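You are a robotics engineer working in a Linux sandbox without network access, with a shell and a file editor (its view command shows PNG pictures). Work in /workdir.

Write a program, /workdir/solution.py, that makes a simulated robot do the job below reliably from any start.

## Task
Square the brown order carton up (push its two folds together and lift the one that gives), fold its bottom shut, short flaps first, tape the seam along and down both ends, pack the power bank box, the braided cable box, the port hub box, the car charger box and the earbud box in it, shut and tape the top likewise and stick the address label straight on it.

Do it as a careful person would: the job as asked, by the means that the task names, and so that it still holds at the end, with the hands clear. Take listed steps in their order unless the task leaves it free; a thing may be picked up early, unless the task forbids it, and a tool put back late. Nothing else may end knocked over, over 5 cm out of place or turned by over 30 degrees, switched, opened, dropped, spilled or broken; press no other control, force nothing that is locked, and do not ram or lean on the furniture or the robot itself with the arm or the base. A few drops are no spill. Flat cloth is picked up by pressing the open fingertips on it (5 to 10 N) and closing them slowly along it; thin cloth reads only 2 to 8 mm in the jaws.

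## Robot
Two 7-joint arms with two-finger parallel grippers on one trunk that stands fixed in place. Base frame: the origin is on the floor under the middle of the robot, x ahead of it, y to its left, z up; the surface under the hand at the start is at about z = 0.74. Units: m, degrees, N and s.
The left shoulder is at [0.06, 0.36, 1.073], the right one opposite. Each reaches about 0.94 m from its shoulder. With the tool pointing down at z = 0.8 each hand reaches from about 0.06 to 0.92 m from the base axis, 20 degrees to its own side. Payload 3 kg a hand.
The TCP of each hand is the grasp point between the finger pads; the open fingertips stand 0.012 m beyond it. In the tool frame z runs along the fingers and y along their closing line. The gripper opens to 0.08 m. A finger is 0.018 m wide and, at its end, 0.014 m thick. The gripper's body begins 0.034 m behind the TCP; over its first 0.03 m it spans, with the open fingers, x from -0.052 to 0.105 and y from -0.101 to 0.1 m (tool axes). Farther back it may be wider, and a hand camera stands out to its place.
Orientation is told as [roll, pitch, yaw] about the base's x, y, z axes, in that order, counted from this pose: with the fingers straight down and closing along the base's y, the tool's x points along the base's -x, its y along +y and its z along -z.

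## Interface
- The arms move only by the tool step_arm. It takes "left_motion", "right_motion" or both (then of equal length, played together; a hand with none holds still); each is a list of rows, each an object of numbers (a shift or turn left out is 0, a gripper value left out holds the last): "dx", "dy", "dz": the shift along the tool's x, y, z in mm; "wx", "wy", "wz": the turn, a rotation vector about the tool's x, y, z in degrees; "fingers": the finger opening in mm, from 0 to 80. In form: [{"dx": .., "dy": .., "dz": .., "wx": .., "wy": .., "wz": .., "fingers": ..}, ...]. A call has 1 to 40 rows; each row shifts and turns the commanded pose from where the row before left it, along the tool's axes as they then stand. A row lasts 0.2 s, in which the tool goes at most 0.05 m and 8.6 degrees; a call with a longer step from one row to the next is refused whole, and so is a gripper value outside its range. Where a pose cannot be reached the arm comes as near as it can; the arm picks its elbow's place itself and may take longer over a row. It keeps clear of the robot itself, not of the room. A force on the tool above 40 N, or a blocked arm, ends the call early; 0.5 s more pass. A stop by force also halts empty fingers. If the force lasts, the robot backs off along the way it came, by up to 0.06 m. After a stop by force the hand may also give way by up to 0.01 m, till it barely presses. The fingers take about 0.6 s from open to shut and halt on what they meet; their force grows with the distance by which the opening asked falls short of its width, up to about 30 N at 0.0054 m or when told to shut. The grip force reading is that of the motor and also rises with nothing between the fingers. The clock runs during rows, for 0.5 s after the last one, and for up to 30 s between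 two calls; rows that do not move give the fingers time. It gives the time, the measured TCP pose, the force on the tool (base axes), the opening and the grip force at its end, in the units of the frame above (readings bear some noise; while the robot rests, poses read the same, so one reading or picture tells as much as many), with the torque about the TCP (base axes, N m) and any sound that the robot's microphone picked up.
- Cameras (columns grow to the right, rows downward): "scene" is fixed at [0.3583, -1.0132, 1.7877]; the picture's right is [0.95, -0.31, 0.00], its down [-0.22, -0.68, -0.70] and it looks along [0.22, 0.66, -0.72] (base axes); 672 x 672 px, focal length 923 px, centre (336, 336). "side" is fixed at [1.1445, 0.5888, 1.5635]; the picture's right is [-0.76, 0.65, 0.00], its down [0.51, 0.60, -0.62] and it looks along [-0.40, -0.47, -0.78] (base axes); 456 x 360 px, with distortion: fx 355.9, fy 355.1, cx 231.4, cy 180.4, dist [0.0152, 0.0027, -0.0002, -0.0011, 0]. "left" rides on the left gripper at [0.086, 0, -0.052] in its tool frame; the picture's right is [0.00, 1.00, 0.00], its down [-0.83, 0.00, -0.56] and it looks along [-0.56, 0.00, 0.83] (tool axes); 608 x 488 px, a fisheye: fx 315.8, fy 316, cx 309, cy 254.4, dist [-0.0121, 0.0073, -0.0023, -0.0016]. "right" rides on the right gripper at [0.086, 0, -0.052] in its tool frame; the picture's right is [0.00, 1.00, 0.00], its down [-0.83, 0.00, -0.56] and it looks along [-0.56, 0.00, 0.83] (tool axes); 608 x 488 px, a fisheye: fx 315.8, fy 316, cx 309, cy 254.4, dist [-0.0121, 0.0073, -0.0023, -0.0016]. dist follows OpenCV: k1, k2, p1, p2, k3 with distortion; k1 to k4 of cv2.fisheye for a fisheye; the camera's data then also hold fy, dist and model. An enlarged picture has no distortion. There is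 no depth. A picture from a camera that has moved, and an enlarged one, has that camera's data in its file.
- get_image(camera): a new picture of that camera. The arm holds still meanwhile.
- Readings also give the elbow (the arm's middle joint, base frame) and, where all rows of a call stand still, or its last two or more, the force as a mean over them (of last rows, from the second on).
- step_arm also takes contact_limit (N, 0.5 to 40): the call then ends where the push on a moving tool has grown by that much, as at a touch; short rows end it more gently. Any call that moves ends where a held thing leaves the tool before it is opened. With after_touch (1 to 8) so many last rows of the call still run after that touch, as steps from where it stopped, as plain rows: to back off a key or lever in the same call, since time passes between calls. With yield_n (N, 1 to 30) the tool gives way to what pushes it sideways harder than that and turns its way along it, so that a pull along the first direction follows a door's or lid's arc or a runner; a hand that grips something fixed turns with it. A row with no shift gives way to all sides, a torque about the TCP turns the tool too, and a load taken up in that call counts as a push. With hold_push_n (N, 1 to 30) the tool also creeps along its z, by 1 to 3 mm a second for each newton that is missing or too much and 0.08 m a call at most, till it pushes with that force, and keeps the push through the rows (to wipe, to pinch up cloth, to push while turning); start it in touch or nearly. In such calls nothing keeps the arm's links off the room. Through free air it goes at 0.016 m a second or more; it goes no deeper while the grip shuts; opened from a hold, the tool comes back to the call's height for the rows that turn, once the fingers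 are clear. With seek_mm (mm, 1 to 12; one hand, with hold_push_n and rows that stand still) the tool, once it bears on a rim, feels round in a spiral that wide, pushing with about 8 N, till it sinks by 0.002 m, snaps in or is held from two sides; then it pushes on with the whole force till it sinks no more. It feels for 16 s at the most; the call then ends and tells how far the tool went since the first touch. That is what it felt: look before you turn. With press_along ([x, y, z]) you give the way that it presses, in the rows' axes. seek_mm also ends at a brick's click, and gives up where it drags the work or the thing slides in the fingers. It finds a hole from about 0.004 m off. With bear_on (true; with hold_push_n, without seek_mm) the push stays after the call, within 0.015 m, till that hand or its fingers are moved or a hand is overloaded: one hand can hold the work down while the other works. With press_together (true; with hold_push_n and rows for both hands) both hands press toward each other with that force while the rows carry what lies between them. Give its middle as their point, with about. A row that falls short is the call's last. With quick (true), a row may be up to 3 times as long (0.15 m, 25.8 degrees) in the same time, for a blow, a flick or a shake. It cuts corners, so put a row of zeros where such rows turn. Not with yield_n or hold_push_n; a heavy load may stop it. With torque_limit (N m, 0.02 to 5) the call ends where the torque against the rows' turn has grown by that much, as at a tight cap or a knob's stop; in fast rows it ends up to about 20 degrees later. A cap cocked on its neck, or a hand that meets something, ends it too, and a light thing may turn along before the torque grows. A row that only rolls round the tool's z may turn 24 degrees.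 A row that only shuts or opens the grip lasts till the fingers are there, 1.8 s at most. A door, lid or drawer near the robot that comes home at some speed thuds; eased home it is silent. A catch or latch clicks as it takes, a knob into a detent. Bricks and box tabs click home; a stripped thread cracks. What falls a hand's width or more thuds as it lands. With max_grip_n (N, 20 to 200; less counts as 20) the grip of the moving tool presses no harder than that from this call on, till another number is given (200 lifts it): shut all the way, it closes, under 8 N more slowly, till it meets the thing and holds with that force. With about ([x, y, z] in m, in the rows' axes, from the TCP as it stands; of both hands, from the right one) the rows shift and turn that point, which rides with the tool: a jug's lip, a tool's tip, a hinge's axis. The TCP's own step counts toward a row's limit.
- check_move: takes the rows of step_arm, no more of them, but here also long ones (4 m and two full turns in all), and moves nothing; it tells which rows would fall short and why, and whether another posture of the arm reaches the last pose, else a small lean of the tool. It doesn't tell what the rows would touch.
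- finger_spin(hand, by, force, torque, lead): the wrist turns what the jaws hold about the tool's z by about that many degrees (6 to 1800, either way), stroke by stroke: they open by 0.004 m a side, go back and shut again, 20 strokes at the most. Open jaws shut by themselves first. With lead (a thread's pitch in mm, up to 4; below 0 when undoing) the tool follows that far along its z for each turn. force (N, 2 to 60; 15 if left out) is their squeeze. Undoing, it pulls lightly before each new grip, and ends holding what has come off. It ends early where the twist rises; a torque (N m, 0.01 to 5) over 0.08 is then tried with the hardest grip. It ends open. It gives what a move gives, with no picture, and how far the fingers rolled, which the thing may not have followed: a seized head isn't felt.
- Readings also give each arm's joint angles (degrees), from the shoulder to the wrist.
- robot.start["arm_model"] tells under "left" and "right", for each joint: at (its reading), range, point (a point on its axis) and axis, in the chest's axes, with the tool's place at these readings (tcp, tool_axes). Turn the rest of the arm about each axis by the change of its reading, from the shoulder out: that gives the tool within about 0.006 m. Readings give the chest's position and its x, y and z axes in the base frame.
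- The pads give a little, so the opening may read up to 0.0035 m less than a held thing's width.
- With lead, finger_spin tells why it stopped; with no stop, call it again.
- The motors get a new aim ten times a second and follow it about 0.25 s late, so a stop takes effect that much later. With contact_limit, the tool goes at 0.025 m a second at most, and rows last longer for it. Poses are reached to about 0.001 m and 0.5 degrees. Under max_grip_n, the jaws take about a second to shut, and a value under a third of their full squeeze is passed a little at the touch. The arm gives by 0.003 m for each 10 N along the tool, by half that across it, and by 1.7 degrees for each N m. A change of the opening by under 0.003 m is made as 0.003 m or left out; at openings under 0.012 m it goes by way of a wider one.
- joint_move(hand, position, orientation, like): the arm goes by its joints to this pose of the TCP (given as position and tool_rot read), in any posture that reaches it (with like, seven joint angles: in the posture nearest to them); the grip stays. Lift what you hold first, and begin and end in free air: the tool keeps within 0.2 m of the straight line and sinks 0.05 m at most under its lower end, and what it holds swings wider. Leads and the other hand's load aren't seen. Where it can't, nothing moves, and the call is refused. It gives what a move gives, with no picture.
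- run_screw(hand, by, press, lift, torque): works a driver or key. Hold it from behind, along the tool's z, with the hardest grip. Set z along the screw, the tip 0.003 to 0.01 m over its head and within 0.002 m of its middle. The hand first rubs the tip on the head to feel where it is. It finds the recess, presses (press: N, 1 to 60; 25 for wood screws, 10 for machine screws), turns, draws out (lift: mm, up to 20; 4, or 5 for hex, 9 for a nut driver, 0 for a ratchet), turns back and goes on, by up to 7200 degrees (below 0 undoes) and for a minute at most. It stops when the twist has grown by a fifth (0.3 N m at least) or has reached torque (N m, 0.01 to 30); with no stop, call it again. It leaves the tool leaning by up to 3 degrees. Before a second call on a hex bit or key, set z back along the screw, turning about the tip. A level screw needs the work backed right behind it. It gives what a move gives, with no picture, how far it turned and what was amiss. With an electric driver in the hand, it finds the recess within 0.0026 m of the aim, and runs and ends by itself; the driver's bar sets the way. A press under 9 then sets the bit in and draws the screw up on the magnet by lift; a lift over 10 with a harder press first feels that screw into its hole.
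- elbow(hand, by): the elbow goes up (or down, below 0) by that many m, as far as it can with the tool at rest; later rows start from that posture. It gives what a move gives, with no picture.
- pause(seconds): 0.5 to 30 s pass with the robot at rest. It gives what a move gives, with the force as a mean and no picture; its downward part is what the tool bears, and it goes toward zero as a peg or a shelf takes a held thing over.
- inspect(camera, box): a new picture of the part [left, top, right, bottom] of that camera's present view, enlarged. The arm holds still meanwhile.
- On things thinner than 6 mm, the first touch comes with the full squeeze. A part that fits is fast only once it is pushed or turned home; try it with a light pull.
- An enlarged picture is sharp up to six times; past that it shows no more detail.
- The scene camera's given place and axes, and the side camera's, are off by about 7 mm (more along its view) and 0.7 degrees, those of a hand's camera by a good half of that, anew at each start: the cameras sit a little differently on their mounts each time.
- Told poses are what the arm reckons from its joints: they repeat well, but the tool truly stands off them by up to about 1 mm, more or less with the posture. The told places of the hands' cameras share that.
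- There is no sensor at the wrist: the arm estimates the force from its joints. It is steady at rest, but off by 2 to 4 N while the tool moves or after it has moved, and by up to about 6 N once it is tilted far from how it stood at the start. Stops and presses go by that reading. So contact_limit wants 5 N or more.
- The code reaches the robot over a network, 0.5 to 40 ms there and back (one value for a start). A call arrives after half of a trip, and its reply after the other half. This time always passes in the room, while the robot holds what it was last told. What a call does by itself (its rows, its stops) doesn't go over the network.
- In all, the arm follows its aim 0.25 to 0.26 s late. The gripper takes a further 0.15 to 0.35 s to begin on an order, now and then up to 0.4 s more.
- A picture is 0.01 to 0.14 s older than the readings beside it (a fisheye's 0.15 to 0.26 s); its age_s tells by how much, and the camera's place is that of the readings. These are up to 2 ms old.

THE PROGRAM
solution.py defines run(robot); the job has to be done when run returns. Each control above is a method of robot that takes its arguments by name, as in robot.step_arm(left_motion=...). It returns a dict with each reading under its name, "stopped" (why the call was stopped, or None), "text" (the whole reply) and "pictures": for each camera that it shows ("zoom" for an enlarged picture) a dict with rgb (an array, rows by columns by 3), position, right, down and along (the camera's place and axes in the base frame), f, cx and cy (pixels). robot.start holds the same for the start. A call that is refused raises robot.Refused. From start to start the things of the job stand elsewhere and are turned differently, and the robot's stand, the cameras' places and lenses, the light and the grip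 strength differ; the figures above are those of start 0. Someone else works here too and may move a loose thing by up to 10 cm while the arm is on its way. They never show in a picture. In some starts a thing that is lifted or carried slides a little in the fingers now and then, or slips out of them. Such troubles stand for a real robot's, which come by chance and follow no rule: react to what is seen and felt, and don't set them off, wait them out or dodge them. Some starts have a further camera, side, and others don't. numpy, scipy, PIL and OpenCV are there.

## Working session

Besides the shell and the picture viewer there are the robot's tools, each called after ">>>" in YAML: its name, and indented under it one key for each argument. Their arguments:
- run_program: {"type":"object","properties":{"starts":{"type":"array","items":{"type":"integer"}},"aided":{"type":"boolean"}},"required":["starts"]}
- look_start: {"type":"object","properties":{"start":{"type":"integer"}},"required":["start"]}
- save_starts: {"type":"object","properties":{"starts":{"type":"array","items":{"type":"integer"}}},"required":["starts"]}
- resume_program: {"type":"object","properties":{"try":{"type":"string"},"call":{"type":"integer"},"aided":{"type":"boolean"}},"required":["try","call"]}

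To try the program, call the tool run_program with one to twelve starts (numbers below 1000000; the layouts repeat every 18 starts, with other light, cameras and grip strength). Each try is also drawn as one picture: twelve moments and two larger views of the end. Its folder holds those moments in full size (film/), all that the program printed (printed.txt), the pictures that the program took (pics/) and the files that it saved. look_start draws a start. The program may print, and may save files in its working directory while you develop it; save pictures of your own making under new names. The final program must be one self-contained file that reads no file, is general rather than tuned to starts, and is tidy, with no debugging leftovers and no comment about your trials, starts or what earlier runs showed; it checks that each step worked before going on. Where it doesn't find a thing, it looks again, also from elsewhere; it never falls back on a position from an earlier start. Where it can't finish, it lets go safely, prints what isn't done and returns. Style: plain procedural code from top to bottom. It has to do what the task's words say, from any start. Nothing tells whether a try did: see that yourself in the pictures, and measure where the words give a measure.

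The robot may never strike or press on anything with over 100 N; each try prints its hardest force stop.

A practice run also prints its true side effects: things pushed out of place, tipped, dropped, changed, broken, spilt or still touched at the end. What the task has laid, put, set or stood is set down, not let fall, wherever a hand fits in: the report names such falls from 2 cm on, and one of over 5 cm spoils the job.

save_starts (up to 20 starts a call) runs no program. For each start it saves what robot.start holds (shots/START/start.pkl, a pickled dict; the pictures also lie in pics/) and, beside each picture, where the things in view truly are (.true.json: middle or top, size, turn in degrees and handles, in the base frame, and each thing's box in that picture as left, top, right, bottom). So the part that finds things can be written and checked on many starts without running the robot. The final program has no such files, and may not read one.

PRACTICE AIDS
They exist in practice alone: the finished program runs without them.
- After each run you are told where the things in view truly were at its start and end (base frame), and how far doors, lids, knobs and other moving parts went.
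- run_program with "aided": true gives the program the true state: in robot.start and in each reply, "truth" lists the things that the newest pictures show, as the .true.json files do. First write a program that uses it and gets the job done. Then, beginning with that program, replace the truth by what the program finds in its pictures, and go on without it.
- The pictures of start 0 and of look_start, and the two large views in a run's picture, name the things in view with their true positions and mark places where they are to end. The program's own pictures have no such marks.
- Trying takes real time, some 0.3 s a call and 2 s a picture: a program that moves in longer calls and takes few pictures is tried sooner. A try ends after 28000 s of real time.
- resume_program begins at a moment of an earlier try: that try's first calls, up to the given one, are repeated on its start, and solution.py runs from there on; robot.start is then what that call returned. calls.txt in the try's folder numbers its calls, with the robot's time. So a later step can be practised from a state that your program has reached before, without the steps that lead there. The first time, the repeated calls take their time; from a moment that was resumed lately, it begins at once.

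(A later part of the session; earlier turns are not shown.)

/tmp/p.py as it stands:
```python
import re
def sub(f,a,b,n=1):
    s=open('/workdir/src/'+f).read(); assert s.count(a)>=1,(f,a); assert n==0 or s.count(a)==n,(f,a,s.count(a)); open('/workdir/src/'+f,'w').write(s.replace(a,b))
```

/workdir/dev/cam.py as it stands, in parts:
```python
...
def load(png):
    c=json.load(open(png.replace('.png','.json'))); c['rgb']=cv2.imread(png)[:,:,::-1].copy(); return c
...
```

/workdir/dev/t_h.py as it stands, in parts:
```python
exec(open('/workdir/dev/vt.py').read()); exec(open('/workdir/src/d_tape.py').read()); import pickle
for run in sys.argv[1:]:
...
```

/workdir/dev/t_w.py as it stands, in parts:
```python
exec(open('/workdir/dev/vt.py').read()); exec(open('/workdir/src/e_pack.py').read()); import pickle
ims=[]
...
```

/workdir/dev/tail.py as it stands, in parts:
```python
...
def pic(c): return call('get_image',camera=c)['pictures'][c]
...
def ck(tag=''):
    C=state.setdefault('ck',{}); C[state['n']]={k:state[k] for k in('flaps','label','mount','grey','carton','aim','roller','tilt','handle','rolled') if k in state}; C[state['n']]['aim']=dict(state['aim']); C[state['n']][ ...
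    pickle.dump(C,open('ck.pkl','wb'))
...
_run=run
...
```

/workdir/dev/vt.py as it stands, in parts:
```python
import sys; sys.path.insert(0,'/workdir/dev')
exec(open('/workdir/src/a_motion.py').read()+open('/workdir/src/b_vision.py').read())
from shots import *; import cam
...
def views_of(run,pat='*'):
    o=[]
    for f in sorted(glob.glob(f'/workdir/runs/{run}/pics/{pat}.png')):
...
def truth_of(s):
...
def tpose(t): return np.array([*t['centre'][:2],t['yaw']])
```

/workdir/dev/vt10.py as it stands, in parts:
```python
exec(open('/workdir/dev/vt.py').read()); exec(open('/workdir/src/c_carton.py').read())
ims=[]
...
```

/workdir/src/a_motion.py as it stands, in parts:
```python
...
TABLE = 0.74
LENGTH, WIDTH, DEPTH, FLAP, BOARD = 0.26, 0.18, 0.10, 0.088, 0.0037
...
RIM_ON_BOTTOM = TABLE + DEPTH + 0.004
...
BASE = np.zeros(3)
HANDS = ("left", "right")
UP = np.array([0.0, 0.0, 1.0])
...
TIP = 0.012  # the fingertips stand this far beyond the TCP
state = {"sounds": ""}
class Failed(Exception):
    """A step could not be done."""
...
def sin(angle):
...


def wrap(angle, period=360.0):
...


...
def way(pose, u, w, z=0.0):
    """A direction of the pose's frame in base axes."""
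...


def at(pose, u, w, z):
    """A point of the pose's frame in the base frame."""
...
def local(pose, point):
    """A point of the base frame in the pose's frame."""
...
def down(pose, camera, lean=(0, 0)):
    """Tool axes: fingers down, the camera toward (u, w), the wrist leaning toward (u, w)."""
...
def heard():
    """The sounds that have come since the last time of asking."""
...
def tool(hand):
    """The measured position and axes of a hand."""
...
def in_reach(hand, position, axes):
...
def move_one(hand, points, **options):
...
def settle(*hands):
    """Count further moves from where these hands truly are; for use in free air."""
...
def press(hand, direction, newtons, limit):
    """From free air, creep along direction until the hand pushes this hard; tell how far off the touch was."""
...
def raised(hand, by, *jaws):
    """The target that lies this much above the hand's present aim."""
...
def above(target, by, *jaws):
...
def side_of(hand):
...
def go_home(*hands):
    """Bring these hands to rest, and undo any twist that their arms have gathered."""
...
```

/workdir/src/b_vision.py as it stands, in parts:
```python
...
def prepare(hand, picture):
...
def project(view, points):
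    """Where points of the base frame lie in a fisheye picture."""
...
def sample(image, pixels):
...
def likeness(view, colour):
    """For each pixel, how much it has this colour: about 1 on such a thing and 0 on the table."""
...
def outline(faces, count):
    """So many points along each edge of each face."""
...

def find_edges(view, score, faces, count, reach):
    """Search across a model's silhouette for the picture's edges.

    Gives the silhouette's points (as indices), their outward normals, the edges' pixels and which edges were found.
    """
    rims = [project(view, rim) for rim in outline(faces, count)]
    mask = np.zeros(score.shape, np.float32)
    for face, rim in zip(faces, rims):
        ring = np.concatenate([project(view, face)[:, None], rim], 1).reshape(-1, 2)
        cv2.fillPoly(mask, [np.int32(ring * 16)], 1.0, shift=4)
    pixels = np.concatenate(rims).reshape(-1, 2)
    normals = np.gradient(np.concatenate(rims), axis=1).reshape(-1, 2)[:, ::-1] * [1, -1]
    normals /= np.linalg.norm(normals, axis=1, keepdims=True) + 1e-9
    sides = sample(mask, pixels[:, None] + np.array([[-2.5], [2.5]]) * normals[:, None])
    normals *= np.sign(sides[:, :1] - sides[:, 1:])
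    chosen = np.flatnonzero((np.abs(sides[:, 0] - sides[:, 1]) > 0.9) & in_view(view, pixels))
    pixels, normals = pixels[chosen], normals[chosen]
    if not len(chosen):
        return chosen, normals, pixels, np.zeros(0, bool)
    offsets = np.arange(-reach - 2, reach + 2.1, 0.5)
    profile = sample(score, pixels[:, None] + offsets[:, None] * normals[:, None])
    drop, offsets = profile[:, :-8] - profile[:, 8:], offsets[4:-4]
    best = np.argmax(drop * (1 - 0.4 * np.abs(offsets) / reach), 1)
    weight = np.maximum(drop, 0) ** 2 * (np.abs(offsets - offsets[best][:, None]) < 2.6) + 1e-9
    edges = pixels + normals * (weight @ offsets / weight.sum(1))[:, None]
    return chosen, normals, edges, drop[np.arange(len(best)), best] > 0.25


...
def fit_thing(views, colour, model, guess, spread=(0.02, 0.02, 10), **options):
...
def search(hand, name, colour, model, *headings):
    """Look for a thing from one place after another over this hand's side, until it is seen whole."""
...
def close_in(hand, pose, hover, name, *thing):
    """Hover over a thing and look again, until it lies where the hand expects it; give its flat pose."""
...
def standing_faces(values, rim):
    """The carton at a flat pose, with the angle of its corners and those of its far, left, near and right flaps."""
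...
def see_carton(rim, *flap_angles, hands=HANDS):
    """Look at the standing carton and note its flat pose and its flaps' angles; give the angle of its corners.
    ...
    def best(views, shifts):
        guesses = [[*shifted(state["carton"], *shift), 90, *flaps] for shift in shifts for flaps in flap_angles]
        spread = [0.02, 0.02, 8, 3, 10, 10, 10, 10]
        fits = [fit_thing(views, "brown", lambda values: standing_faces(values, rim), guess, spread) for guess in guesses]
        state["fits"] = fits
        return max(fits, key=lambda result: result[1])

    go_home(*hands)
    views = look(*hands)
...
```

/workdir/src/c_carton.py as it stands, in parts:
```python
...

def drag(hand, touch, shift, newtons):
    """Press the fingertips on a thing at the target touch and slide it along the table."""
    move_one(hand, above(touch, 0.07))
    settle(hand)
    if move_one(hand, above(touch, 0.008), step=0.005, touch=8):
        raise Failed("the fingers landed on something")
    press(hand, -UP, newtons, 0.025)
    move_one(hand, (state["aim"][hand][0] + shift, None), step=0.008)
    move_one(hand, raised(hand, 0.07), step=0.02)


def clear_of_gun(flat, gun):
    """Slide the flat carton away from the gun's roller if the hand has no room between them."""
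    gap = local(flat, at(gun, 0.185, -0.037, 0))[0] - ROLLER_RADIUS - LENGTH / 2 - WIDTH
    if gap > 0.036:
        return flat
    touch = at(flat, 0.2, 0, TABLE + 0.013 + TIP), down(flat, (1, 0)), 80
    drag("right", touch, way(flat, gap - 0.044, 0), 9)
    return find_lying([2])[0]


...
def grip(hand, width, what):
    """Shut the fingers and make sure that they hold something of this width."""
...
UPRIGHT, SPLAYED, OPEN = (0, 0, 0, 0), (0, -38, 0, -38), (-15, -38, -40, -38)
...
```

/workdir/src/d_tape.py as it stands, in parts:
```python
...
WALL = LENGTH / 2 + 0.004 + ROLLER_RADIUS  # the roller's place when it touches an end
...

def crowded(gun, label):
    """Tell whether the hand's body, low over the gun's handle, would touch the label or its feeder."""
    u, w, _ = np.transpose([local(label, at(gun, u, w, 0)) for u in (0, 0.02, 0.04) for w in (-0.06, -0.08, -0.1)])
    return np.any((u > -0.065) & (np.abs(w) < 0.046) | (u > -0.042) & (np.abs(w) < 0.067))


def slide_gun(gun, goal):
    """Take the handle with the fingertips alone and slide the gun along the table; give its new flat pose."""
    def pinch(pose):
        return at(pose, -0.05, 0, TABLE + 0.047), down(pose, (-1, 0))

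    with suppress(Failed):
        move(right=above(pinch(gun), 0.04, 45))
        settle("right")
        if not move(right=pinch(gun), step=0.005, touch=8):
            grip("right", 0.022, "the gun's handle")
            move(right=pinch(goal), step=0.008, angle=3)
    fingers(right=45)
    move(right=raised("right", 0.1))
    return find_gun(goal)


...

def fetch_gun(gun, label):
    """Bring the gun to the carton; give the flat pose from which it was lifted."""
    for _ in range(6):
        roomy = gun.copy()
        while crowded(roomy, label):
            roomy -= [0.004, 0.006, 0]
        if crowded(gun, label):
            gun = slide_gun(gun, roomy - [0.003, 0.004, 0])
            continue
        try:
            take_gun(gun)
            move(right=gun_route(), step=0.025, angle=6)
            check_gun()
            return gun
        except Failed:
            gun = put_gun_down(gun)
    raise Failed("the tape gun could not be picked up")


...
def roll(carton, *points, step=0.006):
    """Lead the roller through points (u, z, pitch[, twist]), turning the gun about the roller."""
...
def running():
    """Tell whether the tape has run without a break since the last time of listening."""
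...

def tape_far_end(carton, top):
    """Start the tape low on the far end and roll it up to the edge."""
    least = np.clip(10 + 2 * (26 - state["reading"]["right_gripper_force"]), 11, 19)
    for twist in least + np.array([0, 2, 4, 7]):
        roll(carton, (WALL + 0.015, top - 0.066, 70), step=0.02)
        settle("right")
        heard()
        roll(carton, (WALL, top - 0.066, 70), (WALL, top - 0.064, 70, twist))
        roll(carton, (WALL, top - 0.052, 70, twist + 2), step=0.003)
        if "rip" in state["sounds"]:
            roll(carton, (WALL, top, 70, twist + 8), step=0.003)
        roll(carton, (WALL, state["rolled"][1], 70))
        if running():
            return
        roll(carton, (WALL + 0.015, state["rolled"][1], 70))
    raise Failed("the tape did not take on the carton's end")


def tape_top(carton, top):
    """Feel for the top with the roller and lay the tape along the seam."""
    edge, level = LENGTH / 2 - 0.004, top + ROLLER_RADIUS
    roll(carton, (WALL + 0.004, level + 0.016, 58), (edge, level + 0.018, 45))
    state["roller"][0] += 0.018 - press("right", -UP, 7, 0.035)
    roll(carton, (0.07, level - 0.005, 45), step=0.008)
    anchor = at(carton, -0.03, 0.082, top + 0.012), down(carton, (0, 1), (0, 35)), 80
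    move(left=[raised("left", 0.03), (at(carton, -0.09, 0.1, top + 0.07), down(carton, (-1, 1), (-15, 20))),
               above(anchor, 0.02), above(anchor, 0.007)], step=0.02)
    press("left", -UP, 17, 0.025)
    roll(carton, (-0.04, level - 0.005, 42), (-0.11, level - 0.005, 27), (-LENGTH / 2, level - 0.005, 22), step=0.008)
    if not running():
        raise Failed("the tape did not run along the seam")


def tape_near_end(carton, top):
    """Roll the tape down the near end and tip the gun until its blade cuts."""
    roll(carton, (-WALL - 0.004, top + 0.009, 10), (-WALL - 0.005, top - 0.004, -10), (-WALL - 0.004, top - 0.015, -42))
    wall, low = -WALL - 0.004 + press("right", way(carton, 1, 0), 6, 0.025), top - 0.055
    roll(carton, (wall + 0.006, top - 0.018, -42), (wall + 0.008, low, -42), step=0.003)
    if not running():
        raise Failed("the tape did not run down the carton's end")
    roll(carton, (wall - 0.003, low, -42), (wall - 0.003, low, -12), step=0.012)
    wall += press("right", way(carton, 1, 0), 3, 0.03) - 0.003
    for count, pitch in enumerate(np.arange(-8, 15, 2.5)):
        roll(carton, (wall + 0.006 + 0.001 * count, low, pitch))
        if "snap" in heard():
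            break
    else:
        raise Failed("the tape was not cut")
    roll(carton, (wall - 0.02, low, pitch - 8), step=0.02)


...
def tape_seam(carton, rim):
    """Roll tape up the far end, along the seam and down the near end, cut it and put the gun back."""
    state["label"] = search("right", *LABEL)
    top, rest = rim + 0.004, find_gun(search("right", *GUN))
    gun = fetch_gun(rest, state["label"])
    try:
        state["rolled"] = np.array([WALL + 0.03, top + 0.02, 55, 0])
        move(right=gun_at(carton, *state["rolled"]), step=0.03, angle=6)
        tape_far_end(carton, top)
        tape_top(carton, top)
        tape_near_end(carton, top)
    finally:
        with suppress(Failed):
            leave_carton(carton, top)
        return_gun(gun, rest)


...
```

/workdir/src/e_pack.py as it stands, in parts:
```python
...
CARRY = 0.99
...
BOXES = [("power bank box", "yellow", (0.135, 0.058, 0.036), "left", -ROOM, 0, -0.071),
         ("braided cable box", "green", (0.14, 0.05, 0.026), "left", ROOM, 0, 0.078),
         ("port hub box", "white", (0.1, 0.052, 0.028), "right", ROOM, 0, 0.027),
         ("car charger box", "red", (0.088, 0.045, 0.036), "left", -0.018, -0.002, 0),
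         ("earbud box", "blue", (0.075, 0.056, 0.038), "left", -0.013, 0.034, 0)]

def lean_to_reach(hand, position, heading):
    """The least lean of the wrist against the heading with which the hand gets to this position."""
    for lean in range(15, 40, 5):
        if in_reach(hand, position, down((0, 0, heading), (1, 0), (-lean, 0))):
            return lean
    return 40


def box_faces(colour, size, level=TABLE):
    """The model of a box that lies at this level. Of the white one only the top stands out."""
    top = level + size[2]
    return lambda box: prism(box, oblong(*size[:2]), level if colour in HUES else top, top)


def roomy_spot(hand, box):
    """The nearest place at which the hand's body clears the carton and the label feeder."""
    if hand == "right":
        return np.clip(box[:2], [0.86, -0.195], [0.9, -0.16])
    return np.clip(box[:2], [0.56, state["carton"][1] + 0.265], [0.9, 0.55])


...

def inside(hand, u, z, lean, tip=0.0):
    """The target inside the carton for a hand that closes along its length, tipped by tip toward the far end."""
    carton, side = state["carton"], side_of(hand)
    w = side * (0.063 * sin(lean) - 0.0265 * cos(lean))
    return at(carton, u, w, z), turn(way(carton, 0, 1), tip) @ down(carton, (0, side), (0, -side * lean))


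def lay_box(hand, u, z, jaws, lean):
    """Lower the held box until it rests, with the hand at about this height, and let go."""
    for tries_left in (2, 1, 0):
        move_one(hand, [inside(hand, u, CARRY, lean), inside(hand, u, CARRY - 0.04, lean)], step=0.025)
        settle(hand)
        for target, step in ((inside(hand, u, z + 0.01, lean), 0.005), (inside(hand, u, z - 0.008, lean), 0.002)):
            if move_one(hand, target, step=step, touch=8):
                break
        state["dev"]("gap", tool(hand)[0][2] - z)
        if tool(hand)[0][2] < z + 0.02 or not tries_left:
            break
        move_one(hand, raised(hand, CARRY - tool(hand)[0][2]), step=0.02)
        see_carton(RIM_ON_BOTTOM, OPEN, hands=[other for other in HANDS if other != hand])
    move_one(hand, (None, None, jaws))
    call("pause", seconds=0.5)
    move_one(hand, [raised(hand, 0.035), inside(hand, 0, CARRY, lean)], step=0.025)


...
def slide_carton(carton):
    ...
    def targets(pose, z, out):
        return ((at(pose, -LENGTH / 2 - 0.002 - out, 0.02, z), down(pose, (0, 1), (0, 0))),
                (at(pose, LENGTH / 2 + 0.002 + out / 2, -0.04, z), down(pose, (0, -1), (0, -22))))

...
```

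View /tmp/m.png

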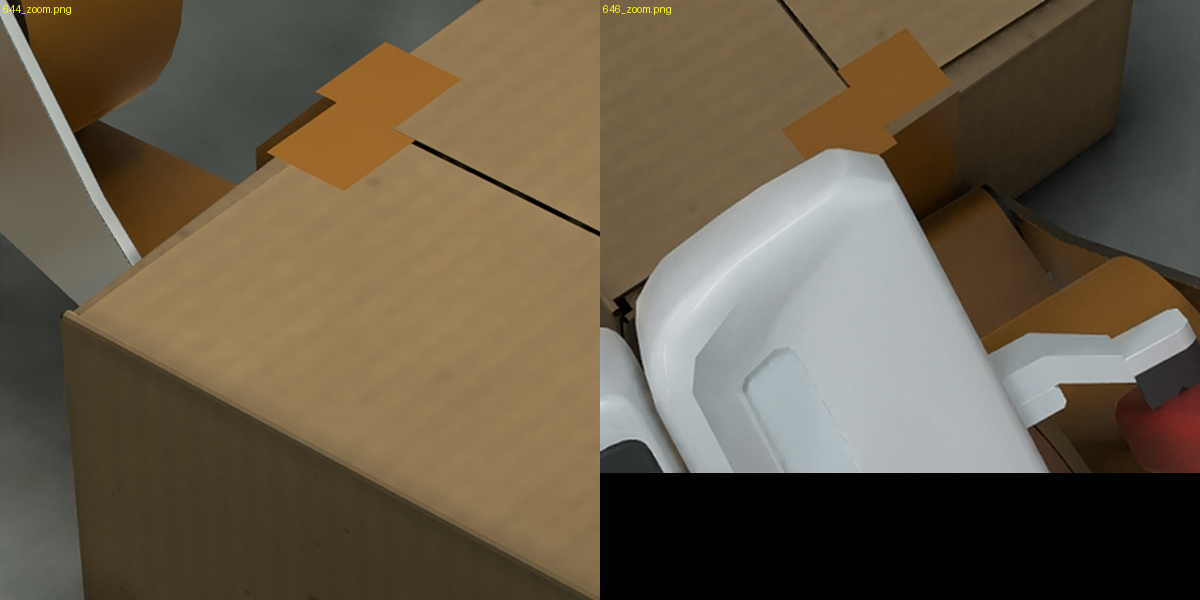

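```bash
cd /workdir; cat > /tmp/e.py <<'E'
exec(open('/tmp/p.py').read())
def cut(f,a,b,new):
    s=open('/workdir/src/'+f).read(); i=s.index(a); j=s.index(b,i); open('/workdir/src/'+f,'w').write(s[:i]+new+s[j:])
open('/tmp/p.py','a').write('''
def cut(f,a,b,new):
    s=open('/workdir/src/'+f).read(); i=s.index(a); j=s.index(b,i); open('/workdir/src/'+f,'w').write(s[:i]+new+s[j:])
''')
sub('b_vision.py','''def find_edges(view''','''def silhouette(view, faces):
    """A picture that is 1 where a model lies and 0 elsewhere."""
    mask = np.zeros(view["rgb"].shape[:2], np.float32)
    for face, rim in zip(faces, outline(faces, 8)):
        ring = project(view, np.concatenate([face[:, None], rim], 1)).reshape(-1, 2)
        cv2.fillPoly(mask, [np.int32(ring * 16)], 1.0, shift=4)
    return mask


def coverage(views, colour, faces):
    """How many more pixels of this colour than of others a model covers."""
    return sum(np.sum(silhouette(view, faces) * (2 * likeness(view, colour) - 1)) for view in views)


def find_edges(view''')
sub('b_vision.py','''    mask = np.zeros(score.shape, np.float32)
    for face, rim in zip(faces, rims):
        ring = np.concatenate([project(view, face)[:, None], rim], 1).reshape(-1, 2)
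        cv2.fillPoly(mask, [np.int32(ring * 16)], 1.0, shift=4)
''','')
sub('b_vision.py','sides = sample(mask, pixels','sides = sample(silhouette(view, faces), pixels')
sub('b_vision.py','''        return max(fits, key=lambda result: result[1])

    go_home(*hands)''','''        return max(fits, key=lambda result: coverage(views, "brown", standing_faces(result[0], rim)))

    go_home(*hands)''')
cut('d_tape.py','def tape_far_end','def tape_top','''def tape_far_end(carton, top):
    """Start the tape half way down the far end and roll it up to the edge."""
    least = np.clip(10 + 2 * (26 - state["reading"]["right_gripper_force"]), 9, 19)
    for twist in least + np.array([0, 2, 4, 7]):
        roll(carton, (WALL + 0.015, top - 0.062, 70), step=0.02)
        settle("right")
        heard()
        roll(carton, (WALL, top - 0.062, 70), (WALL, top - 0.06, 70, twist))
        roll(carton, (WALL, top - 0.042, 70, twist + 2), step=0.003)
        if heard().endswith("rip"):
            roll(carton, (WALL, top, 70, twist + 8), step=0.003)
        roll(carton, (WALL, state["rolled"][1], 70))
        if running():
            return
        roll(carton, (WALL + 0.015, state["rolled"][1], 70))
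    raise Failed("the tape did not take on the carton's end")


''')
cut('d_tape.py','    roll(carton, (wall + 0.006, top - 0.018','    roll(carton, (wall - 0.02, low','''    roll(carton, (wall + 0.006, top - 0.018, -42), (wall + 0.007, top - 0.038, -42), step=0.003)
    if not running():
        raise Failed("the tape did not run down the carton's end")
    roll(carton, (wall + 0.008, low, -42), step=0.003)
    roll(carton, (wall - 0.003, low, -42), (wall - 0.003, low, -12), step=0.012)
    wall += press("right", way(carton, 1, 0), 3, 0.03) - 0.003
    for count, pitch in enumerate(np.arange(-8, 15, 2.5)):
        roll(carton, (wall + 0.006 + 0.001 * count, low, pitch))
        if state["sounds"].endswith("snap"):
            break
    else:
        raise Failed("the tape was not cut")
''')
cut('d_tape.py','def crowded','def slide_gun','''def crowded(pose, first, last):
    """Tell whether a hand's body that lies low across a pose, from u = first to last, would touch the label feeder."""
    body = [at(pose, u, w, 0) for u in np.linspace(first, last, 4) for w in np.linspace(-0.1, 0.1, 11)]
    u, w, _ = np.transpose([local(state["label"], point) for point in body])
    return np.any((np.abs(u) < 0.065) & (np.abs(w) < 0.046) | (np.abs(u - 0.026) < 0.068) & (np.abs(w) < 0.067))


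''')
sub('d_tape.py','def fetch_gun(gun, label):','def fetch_gun(gun):')
sub('d_tape.py','crowded(roomy, label)','crowded(roomy, 0, 0.04)')
sub('d_tape.py','crowded(gun, label)','crowded(gun, 0, 0.04)')
sub('d_tape.py','fetch_gun(rest, state["label"])','fetch_gun(rest)')
cut('c_carton.py','def drag(','def clear_of_gun','''def drag(hand, touch, goal, newtons):
    """Press the fingertips on a thing at the target touch and slide it along the table to the target goal."""
    move_one(hand, above(touch, 0.07))
    settle(hand)
    if move_one(hand, above(touch, 0.008), step=0.005, touch=8):
        raise Failed("the fingers landed on something")
    press(hand, -UP, newtons, 0.025)
    move_one(hand, above(goal, state["aim"][hand][0][2] - touch[0][2]), step=0.008, angle=3)
    move_one(hand, raised(hand, 0.07), step=0.02)


''')
sub('c_carton.py','''    touch = at(flat, 0.2, 0, TABLE + 0.013 + TIP), down(flat, (1, 0)), 80
    drag("right", touch, way(flat, gap - 0.044, 0), 9)''','''    touch, goal = [(at(flat, u, 0, TABLE + 0.013 + TIP), down(flat, (1, 0)), 80) for u in (0.2, 0.156 + gap)]
    drag("right", touch, goal, 9)''')
cut('e_pack.py','def lean_to_reach','def box_faces','''def least_lean(hand, position, pose, camera, leans):
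    """The first of these leans, against the pose's heading, with which the hand gets to a position and just above."""
    for lean in leans:
        if all(in_reach(hand, position + z * UP, down(pose, camera, (-lean, 0))) for z in (0, 0.07)):
            break
    return lean


''')
cut('e_pack.py','def roomy_spot','def inside','''def grip_pose(hand, box):
    """The box's flat pose with the one of its two headings that suits the hand."""
    return np.array([box[0], box[1], wrap(box[2] - 30 * side_of(hand), 180) + 30 * side_of(hand)])


def roomy_spot(hand, box):
    """The nearest flat pose of a box at which the hand clears the carton, the gun and the label feeder."""
    if hand == "left":
        return np.clip(box, [0.56, state["carton"][1] + 0.265, -180], [0.895, 0.55, 180])
    goal = np.clip(grip_pose(hand, box), [0.85, -0.3, -180], [0.895, state["carton"][1] - 0.24, 180])
    while crowded(goal, -0.06, 0.02):
        goal[1] += 0.004
    return goal


def drag_box(hand, box, size, goal):
    """Slide a box along the table under the shut fingertips."""
    def touch(pose):
        camera, top = (0, side_of(hand)), at(pose, 0, 0, TABLE + size[2]) + nearer
        lean = least_lean(hand, top + [0.02, 0, 0.014], BASE, camera, range(0, 31, 5))
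        axes = down(BASE, camera, (-lean, 0))
        return top - TIP * axes[:, 2] + 0.014 * np.array([min(lean / 10, 1), 0, sin(lean)]) + 0.002 * UP, axes, 0

    along = way(box, 1, 0)
    nearer = -along * along[0] * np.clip(box[0] - 0.88, 0, 0.3 * size[0])
    move_one(hand, (np.array([min(box[0], 0.76), box[1], CARRY]), *touch(box)[1:]))
    drag(hand, touch(box), touch(goal), 6)


def box_grip(hand, box, size):
    """The target for a grip across a box's width, and the lean of the wrist in it."""
    position = at(box, 0, 0, TABLE + max(0.018, size[2] - 0.011))
    lean = least_lean(hand, position, grip_pose(hand, box), (1, 0), range(15, 41, 5))
    return (position, down(grip_pose(hand, box), (1, 0), (-lean, 0))), lean


def take_box(hand, name, colour, size):
    """Find a box, grip it and lift it; tell the lean of the wrist and the height of the grip."""
    def hover(pose):
        position, axes = box_grip(hand, pose, size)[0]
        return position + way(grip_pose(hand, pose), -0.01, 0, 0.115), axes, 80

    thing = name, colour, box_faces(colour, size)
    box = search(hand, *thing)
    for _ in range(2):
        if np.linalg.norm((roomy_spot(hand, box) - box)[:2]) > 0.011:
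            drag_box(hand, box, size, roomy_spot(hand, box))
            see_carton(RIM_ON_BOTTOM, OPEN)
            box = search(hand, *thing)
    box = close_in(hand, box, hover, *thing)
    target, lean = box_grip(hand, box, size)
    move_one(hand, above(target, 0.05, size[1] * 1000 + 18))
    settle(hand)
    if move_one(hand, target, step=0.005, touch=8):
        raise Failed("the fingers landed on something")
    grip(hand, size[1], "the " + name)
    clear = np.array([min(box[0], 0.78), box[1] + side_of(hand) * 0.05, 0.92])
    move_one(hand, [raised(hand, 0.06), (clear, None), (clear + 0.07 * UP, None)], step=0.025)
    return lean, target[0][2] - TABLE


''')
cut('e_pack.py','    for tries_left in','    move_one(hand, (None, None, jaws))','''    for tries_left in (2, 1, 0):
        see_carton(RIM_ON_BOTTOM, OPEN, hands=[other for other in HANDS if other != hand])
        move_one(hand, [inside(hand, u, CARRY, lean), inside(hand, u, CARRY - 0.04, lean)], step=0.025)
        settle(hand)
        for target, step in ((inside(hand, u, z + 0.01, lean), 0.005), (inside(hand, u, z - 0.008, lean), 0.002)):
            if move_one(hand, target, step=step, touch=8):
                break
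        state["dev"]("gap", tool(hand)[0][2] - z)
        if tool(hand)[0][2] < z + 0.02 or not tries_left:
            break
        aside = at(state["carton"], 0, 0.25 * side_of(hand), CARRY)
        move_one(hand, [raised(hand, CARRY - tool(hand)[0][2]), (aside, None)], step=0.02)
''')
sub('e_pack.py','''(at(pose, LENGTH / 2 + 0.002 + out / 2, -0.04, z), down(pose, (0, -1), (0, -22))))''','''(at(pose, LENGTH / 2 - 0.012 + out, -0.04, z), down(pose, (0, -1), (-12, -22))))''')
sub('e_pack.py','''down(pose, (0, 1), (0, 0))),''','''down(pose, (0, 1))),''')
E
python3 /tmp/e.py; cat > dev/e1.py <<'E'
def main(robot):
    _run(robot); pic('scene')
E
sh dev/mk.sh; grep -h 'heard' runs/091_start3/calls.txt | head -2; cat > /tmp/t.py <<'E'
exec(open('/workdir/dev/vt.py').read()); import pickle
exec(''.join(open('/workdir/src/'+f).read() for f in('c_carton.py','d_tape.py','e_pack.py')))
for s in range(12):
    T=truth_of(s); state['label']=tpose(T['address label'])+[0,0,90]; state['carton']=np.array([.652,.023,0]); o=[]
    for name,col,size,hand,*_ in BOXES:
        b=tpose(T[name]); g=roomy_spot(hand,b); d=(g-b)[:2]*1000
        o.append(f"{name.split()[-2][:4]} {d.round().astype(int) if np.linalg.norm(d)>11 else ''} L{box_grip(hand,g if np.linalg.norm(d)>11 else b,size)[1]}"+(f" y{g[1]:.3f}" if hand=='right' else ''))
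    print(s,*o,sep=' | ')
# one camera against truth
E=[]
for s in(0,1,3,4,5):
    run=f'090_start{s}'; C=pickle.load(open(f'/workdir/runs/{run}/ck.pkl','rb'))
    ks=[k for k in C if C[k]['tag']!='lying']; V=views_of(run); num=[int(c['file'].split('/')[-1][:3]) for h,c in V]
    pairs=[i for i in range(len(V)-1) if V[i][0]=='left' and V[i+1][0]=='right' and num[i+1]==num[i]+1]
    pairs=pairs[-len(ks):]
    for k,i in list(zip(ks,pairs))[8:18:4]:
        state.update(C[k]); t=C[k]['tag'][2]; e=[]
        for j in(0,1):
            v,sh=fit_thing([prepare(*V[i+j])],'brown',lambda x:standing_faces(x,RIM_ON_BOTTOM),[*state['carton']+[.004,.01,2],90,*OPEN],[.02,.02,8,3,10,10,10,10]); e+=[((v[:3]-state['carton'])*[1000,1000,1]).round(1),round(sh,2)]
        print(s,k,*e)
E
python3 /tmp/t.py
```

```text
0 | bank  L15 | cabl  L15 | hub [23 24] L15 y-0.225 | char  L15 | earb  L15
1 | bank [ 0 13] L15 | cabl  L15 | hub [  0 -26] L20 y-0.217 | char  L15 | earb  L15
2 | bank  L15 | cabl  L15 | hub [-10  40] L25 y-0.218 | char  L15 | earb [ 0 25] L15
3 | bank  L15 | cabl  L15 | hub [71  0] L15 y-0.251 | char  L15 | earb [ 0 20] L15
4 | bank  L15 | cabl  L15 | hub [37  8] L15 y-0.266 | char  L15 | earb  L15
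5 | bank  L15 | cabl  L15 | hub [-26  36] L20 y-0.246 | char  L15 | earb  L15
6 | bank  L15 | cabl  L15 | hub [-25   0] L25 y-0.217 | char  L15 | earb [ 0 22] L15
7 | bank [ 0 11] L15 | cabl  L15 | hub [51 25] L15 y-0.280 | char  L15 | earb [ 0 16] L15
8 | bank  L15 | cabl  L15 | hub [44  0] L15 y-0.290 | char  L15 | earb  L15
9 | bank [ 0 16] L15 | cabl  L15 | hub [-3 24] L25 y-0.228 | char  L15 | earb  L15
10 | bank  L15 | cabl  L15 | hub [  0 -57] L20 y-0.217 | char  L15 | earb [ 0 15] L15
11 | bank  L15 | cabl  L15 | hub [40 44] L15 y-0.236 | char  L15 | earb  L15
0 253 [ 0.8 -0.2 -0.8] 0.92 [0.8 0.1 0.6] 0.99
0 329 [ 0.3 -0.5 -0.7] 0.99 [0. 1. 0.] 0.96
0 409 [ 0.4 -0.5 -0.9] 0.99 [-0.1  0.8 -0. ] 0.97
1 272 [ 0.8 -0.1 -0.5] 0.95 [ 0.2 -0.2  0.2] 0.97
1 345 [ 0.4 -0.4 -0.5] 0.98 [0.1 0.2 0.2] 0.99
1 412 [ 0.6 -0.1 -0.4] 0.95 [ 0.6 -0.6  0.6] 0.99
3 267 [ 0.1  0.2 -0.2] 0.92 [ 0.4 -0.6  0.5] 0.99
3 339 [ 0.3  0.5 -0.2] 0.93 [ 0.3 -1.3  0.4] 0.99
3 422 [-0.1  0.7 -0.1] 0.93 [ 0.3 -1.4  0.6] 0.99
4 247 [ 0.7 -0.5 -0.2] 0.95 [0.5 0.4 0.4] 1.0
4 323 [ 0.2  0.6 -0.1] 0.78 [ 0.8 -0.4  0.6] 0.98
4 408 [ 0.5 -0.2 -0.2] 0.98 [ 0.7 -0.2  0.4] 0.96
5 265 [ 0.3  0.5 -0.2] 0.98 [ 0.4 -0.6  0.2] 0.99
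5 343 [ 0.2  0.3 -0.1] 0.98 [ 0.4 -0.6  0.2] 0.98
5 427 [ 0.5  0.2 -0.3] 0.95 [ 0.2 -0.6  0.2] 0.97
```

```bash
cd /workdir; ls; wc -l src/*.py solution.py; ls runs | tail -5
```

```text
dev
old
pics
runs
shots
solution.py
src
start0
v
   243 src/a_motion.py
   304 src/b_vision.py
   306 src/c_carton.py
   280 src/d_tape.py
   250 src/e_pack.py
    77 src/f_label.py
    21 src/g_run.py
  1582 solution.py
  3063 total
090_start4
090_start5
090_start6
090_start7
091_start3
```

```bash
cd /workdir; cat src/a_motion.py
```

```text
"""Make up the order carton, pack it, tape it and label it."""
from contextlib import suppress

import cv2
import numpy as np
from scipy.optimize import least_squares
from scipy.spatial.transform import Rotation

# Lengths are in metres and angles in degrees. A flat pose is (x, y, heading). It spans a frame
# with u along the heading, w to the left of u and z up from the floor.
TABLE = 0.74
LENGTH, WIDTH, DEPTH, FLAP, BOARD = 0.26, 0.18, 0.10, 0.088, 0.0037
RIM_ON_FLAPS = TABLE + FLAP + DEPTH + 0.003
RIM_ON_BOTTOM = TABLE + DEPTH + 0.004
FEEDER_TOP = TABLE + 0.075
WORK = np.array([0.672, -0.045, -30.0])  # both arms reach all round a carton that stands like this
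PACK = np.array([0.64, 0.025, 0.0])  # standing like this it leaves room to pick the boxes up
BASE = np.zeros(3)
HANDS = ("left", "right")
UP = np.array([0.0, 0.0, 1.0])
TOOL_DOWN = np.diag([-1.0, 1.0, -1.0])
POSTURE = [0, 0, 0, 106, 15, 73, -74]  # of either arm at its place of rest
TIP = 0.012  # the fingertips stand this far beyond the TCP

state = {"sounds": ""}


class Failed(Exception):
    """A step could not be done."""


# ---------------------------------------------------------------- geometry

def unit(v):
    v = np.asarray(v, float)
    return v / np.linalg.norm(v)


def cos(angle):
    return np.cos(np.radians(angle))


def sin(angle):
    return np.sin(np.radians(angle))


def wrap(angle, period=360.0):
    return (angle + period / 2) % period - period / 2


def turn(axis, angle):
    return Rotation.from_rotvec(unit(axis) * np.radians(angle)).as_matrix()


def way(pose, u, w, z=0.0):
    """A direction of the pose's frame in base axes."""
    c, s = cos(pose[2]), sin(pose[2])
    return np.array([u * c - w * s, u * s + w * c, z])


def at(pose, u, w, z):
    """A point of the pose's frame in the base frame."""
    return np.array([pose[0], pose[1], 0.0]) + way(pose, u, w, z)


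def local(pose, point):
    """A point of the base frame in the pose's frame."""
    return way((0, 0, -pose[2]), point[0] - pose[0], point[1] - pose[1], point[2])


def shifted(pose, u, w, angle=0.0):
    return np.array([*at(pose, u, w, 0)[:2], pose[2] + angle])


def down(pose, camera, lean=(0, 0)):
    """Tool axes: fingers down, the camera toward (u, w), the wrist leaning toward (u, w)."""
    x = unit(way(pose, *camera))
    axes = np.column_stack([x, np.cross(-UP, x), -UP])
    angle = np.hypot(*lean)
    return turn(np.cross(UP, way(pose, *lean)), angle) @ axes if angle else axes


# ---------------------------------------------------------------- the arms

def call(name, **arguments):
    try:
        reply = getattr(state["robot"], name)(**arguments)
    except state["robot"].Refused as refusal:
        raise Failed("the robot refused a call (%s)" % refusal)
    if "left_position" in reply:
        state["reading"] = reply
        state["sounds"] += "".join(line for line in reply["text"].splitlines() if line.startswith("heard"))
    return reply


def heard():
    """The sounds that have come since the last time of asking."""
    sounds, state["sounds"] = state["sounds"], ""
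    return sounds


def tool(hand):
    """The measured position and axes of a hand."""
    reading = state["reading"]
    axes = Rotation.from_euler("xyz", reading[hand + "_tool_rot"], degrees=True).as_matrix()
    return np.array(reading[hand + "_position"], float), axes @ TOOL_DOWN


def force(hand):
    return np.array(state["reading"][hand + "_ft_force"], float)


def opening(hand):
    return state["reading"][hand + "_width"]


def in_reach(hand, position, axes):
    wrist = position - 0.21 * axes[:, 2] - [0.06, 0.36 if hand == "left" else -0.36, 1.073]
    along = wrist @ axes[:, 2]
    return np.hypot(along, np.linalg.norm(wrist - along * axes[:, 2]) - 0.088) < 0.705


def plan(targets, step, angle):
    """Rows that lead the hands together through lists of (position, axes[, fingers])."""
    now = {hand: state["aim"][hand] for hand in targets}
    rows = {hand: [] for hand in targets}
    for points in zip(*targets.values()):
        legs, count = {}, 1
        for hand, point in zip(targets, points):
            position, axes = now[hand]
            shift = np.zeros(3) if point[0] is None else point[0] - position
            spin = np.zeros(3) if point[1] is None else Rotation.from_matrix(axes.T @ point[1]).as_rotvec()
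            legs[hand] = shift, spin, point[2] if len(point) > 2 else None
            count = max(count, np.linalg.norm(shift) / step, np.degrees(np.linalg.norm(spin)) / angle)
        count = int(np.ceil(count - 1e-6))
        for hand, (shift, spin, fingers) in legs.items():
            position, axes = now[hand]
            for _ in range(count):
                values = [*(axes.T @ shift * 1000 / count), *(np.degrees(spin) / count)]
                row = dict(zip(("dx", "dy", "dz", "wx", "wy", "wz"), map(float, values)))
                if fingers is not None:
                    row["fingers"] = float(fingers)
                rows[hand].append(row)
                axes = axes @ Rotation.from_rotvec(spin / count).as_matrix()
            now[hand] = position + shift, axes
    return rows, now


def move(left=None, right=None, step=0.04, angle=8.0, touch=None):
    """Move the hands; with touch (N), end at a contact and tell whether there was one."""
    targets = {hand: points if isinstance(points, list) else [points]
               for hand, points in zip(HANDS, (left, right)) if points is not None}
    rows, end = plan(targets, step, angle)
    options = {"contact_limit": touch} if touch else {}
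    for first in range(0, len(next(iter(rows.values()))), 40):
        reply = call("step_arm", **{hand + "_motion": rows[hand][first:first + 40] for hand in rows}, **options)
        short = "out of reach" in reply["text"] or "would meet" in reply["text"]
        if reply["stopped"] or short:
            state["aim"].update({hand: tool(hand) for hand in rows})
            if touch and not short and "left the tool" not in reply["stopped"]:
                return True
            raise Failed("a move fell short (%s)" % (reply["stopped"] or "out of reach"))
    state["aim"].update(end)
    return False


def move_both(pairs, **options):
    """Move both hands through a list of (left target, right target)."""
    return move([pair[0] for pair in pairs], [pair[1] for pair in pairs], **options)


def move_one(hand, points, **options):
    return move(**{hand: points}, **options)


def settle(*hands):
    """Count further moves from where these hands truly are; for use in free air."""
    state["aim"].update({hand: tool(hand) for hand in hands or HANDS})


def press(hand, direction, newtons, limit):
    """From free air, creep along direction until the hand pushes this hard; tell how far off the touch was."""
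    settle(hand)
    free, gone, pushing = force(hand), 0.0, 0.0
    while pushing < newtons:
        if gone > limit:
            raise Failed("the %s hand met nothing where it should press" % hand)
        step = np.clip((newtons - pushing) / 2500, 0.002 if pushing < 1.5 else 0.001, 0.003)
        move_one(hand, (state["aim"][hand][0] + step * direction, None))
        gone, pushing = gone + step, (free - force(hand)) @ direction
    return gone - pushing / 1800


def fingers(**openings):
    call("step_arm", **{hand + "_motion": [{"fingers": float(mm)}] for hand, mm in openings.items()})


def raised(hand, by, *jaws):
    """The target that lies this much above the hand's present aim."""
    return (state["aim"][hand][0] + by * UP, None, *jaws)


def above(target, by, *jaws):
    return (target[0] + by * UP, target[1], *(jaws or target[2:]))


def side_of(hand):
    return 1 if hand == "left" else -1


def home(hand):
    """A hand's place of rest: its camera overlooks the work, and its wrist can turn far either way."""
    side = side_of(hand)
    return np.array([0.62, 0.28 * side, 1.16]), down(BASE, (-0.3, side), (0, 15 * side)), 80


def go_home(*hands):
    """Bring these hands to rest, and undo any twist that their arms have gathered."""
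    hands = hands or HANDS
    try:
        move(**{hand: home(hand) for hand in hands})
        astray = [hand for hand in hands if np.abs(state["reading"][hand + "_joint angles"][:4:2]).max() > 25]
    except Failed:
        astray = hands
    for hand in astray:
        position, axes, _ = home(hand)
        orientation = Rotation.from_matrix(axes @ TOOL_DOWN).as_euler("xyz", degrees=True)
        call("joint_move", hand=hand, position=position.tolist(), orientation=orientation.tolist(), like=POSTURE)
        settle(hand)


def back_off(*hands):
    """After a mishap, open these hands and take them up and away."""
    hands = hands or HANDS
    settle(*hands)
    fingers(**{hand: min(80, opening(hand) * 1000 + 14) for hand in hands})
    for hand in hands:
        position = state["aim"][hand][0]
        nearer = np.array([min(position[0], 0.72), position[1], max(position[2], 1.06)])
        for target in (raised(hand, 0.04), (nearer, None)):
            with suppress(Failed):
                move_one(hand, target, step=0.02)
    go_home(*hands)
```

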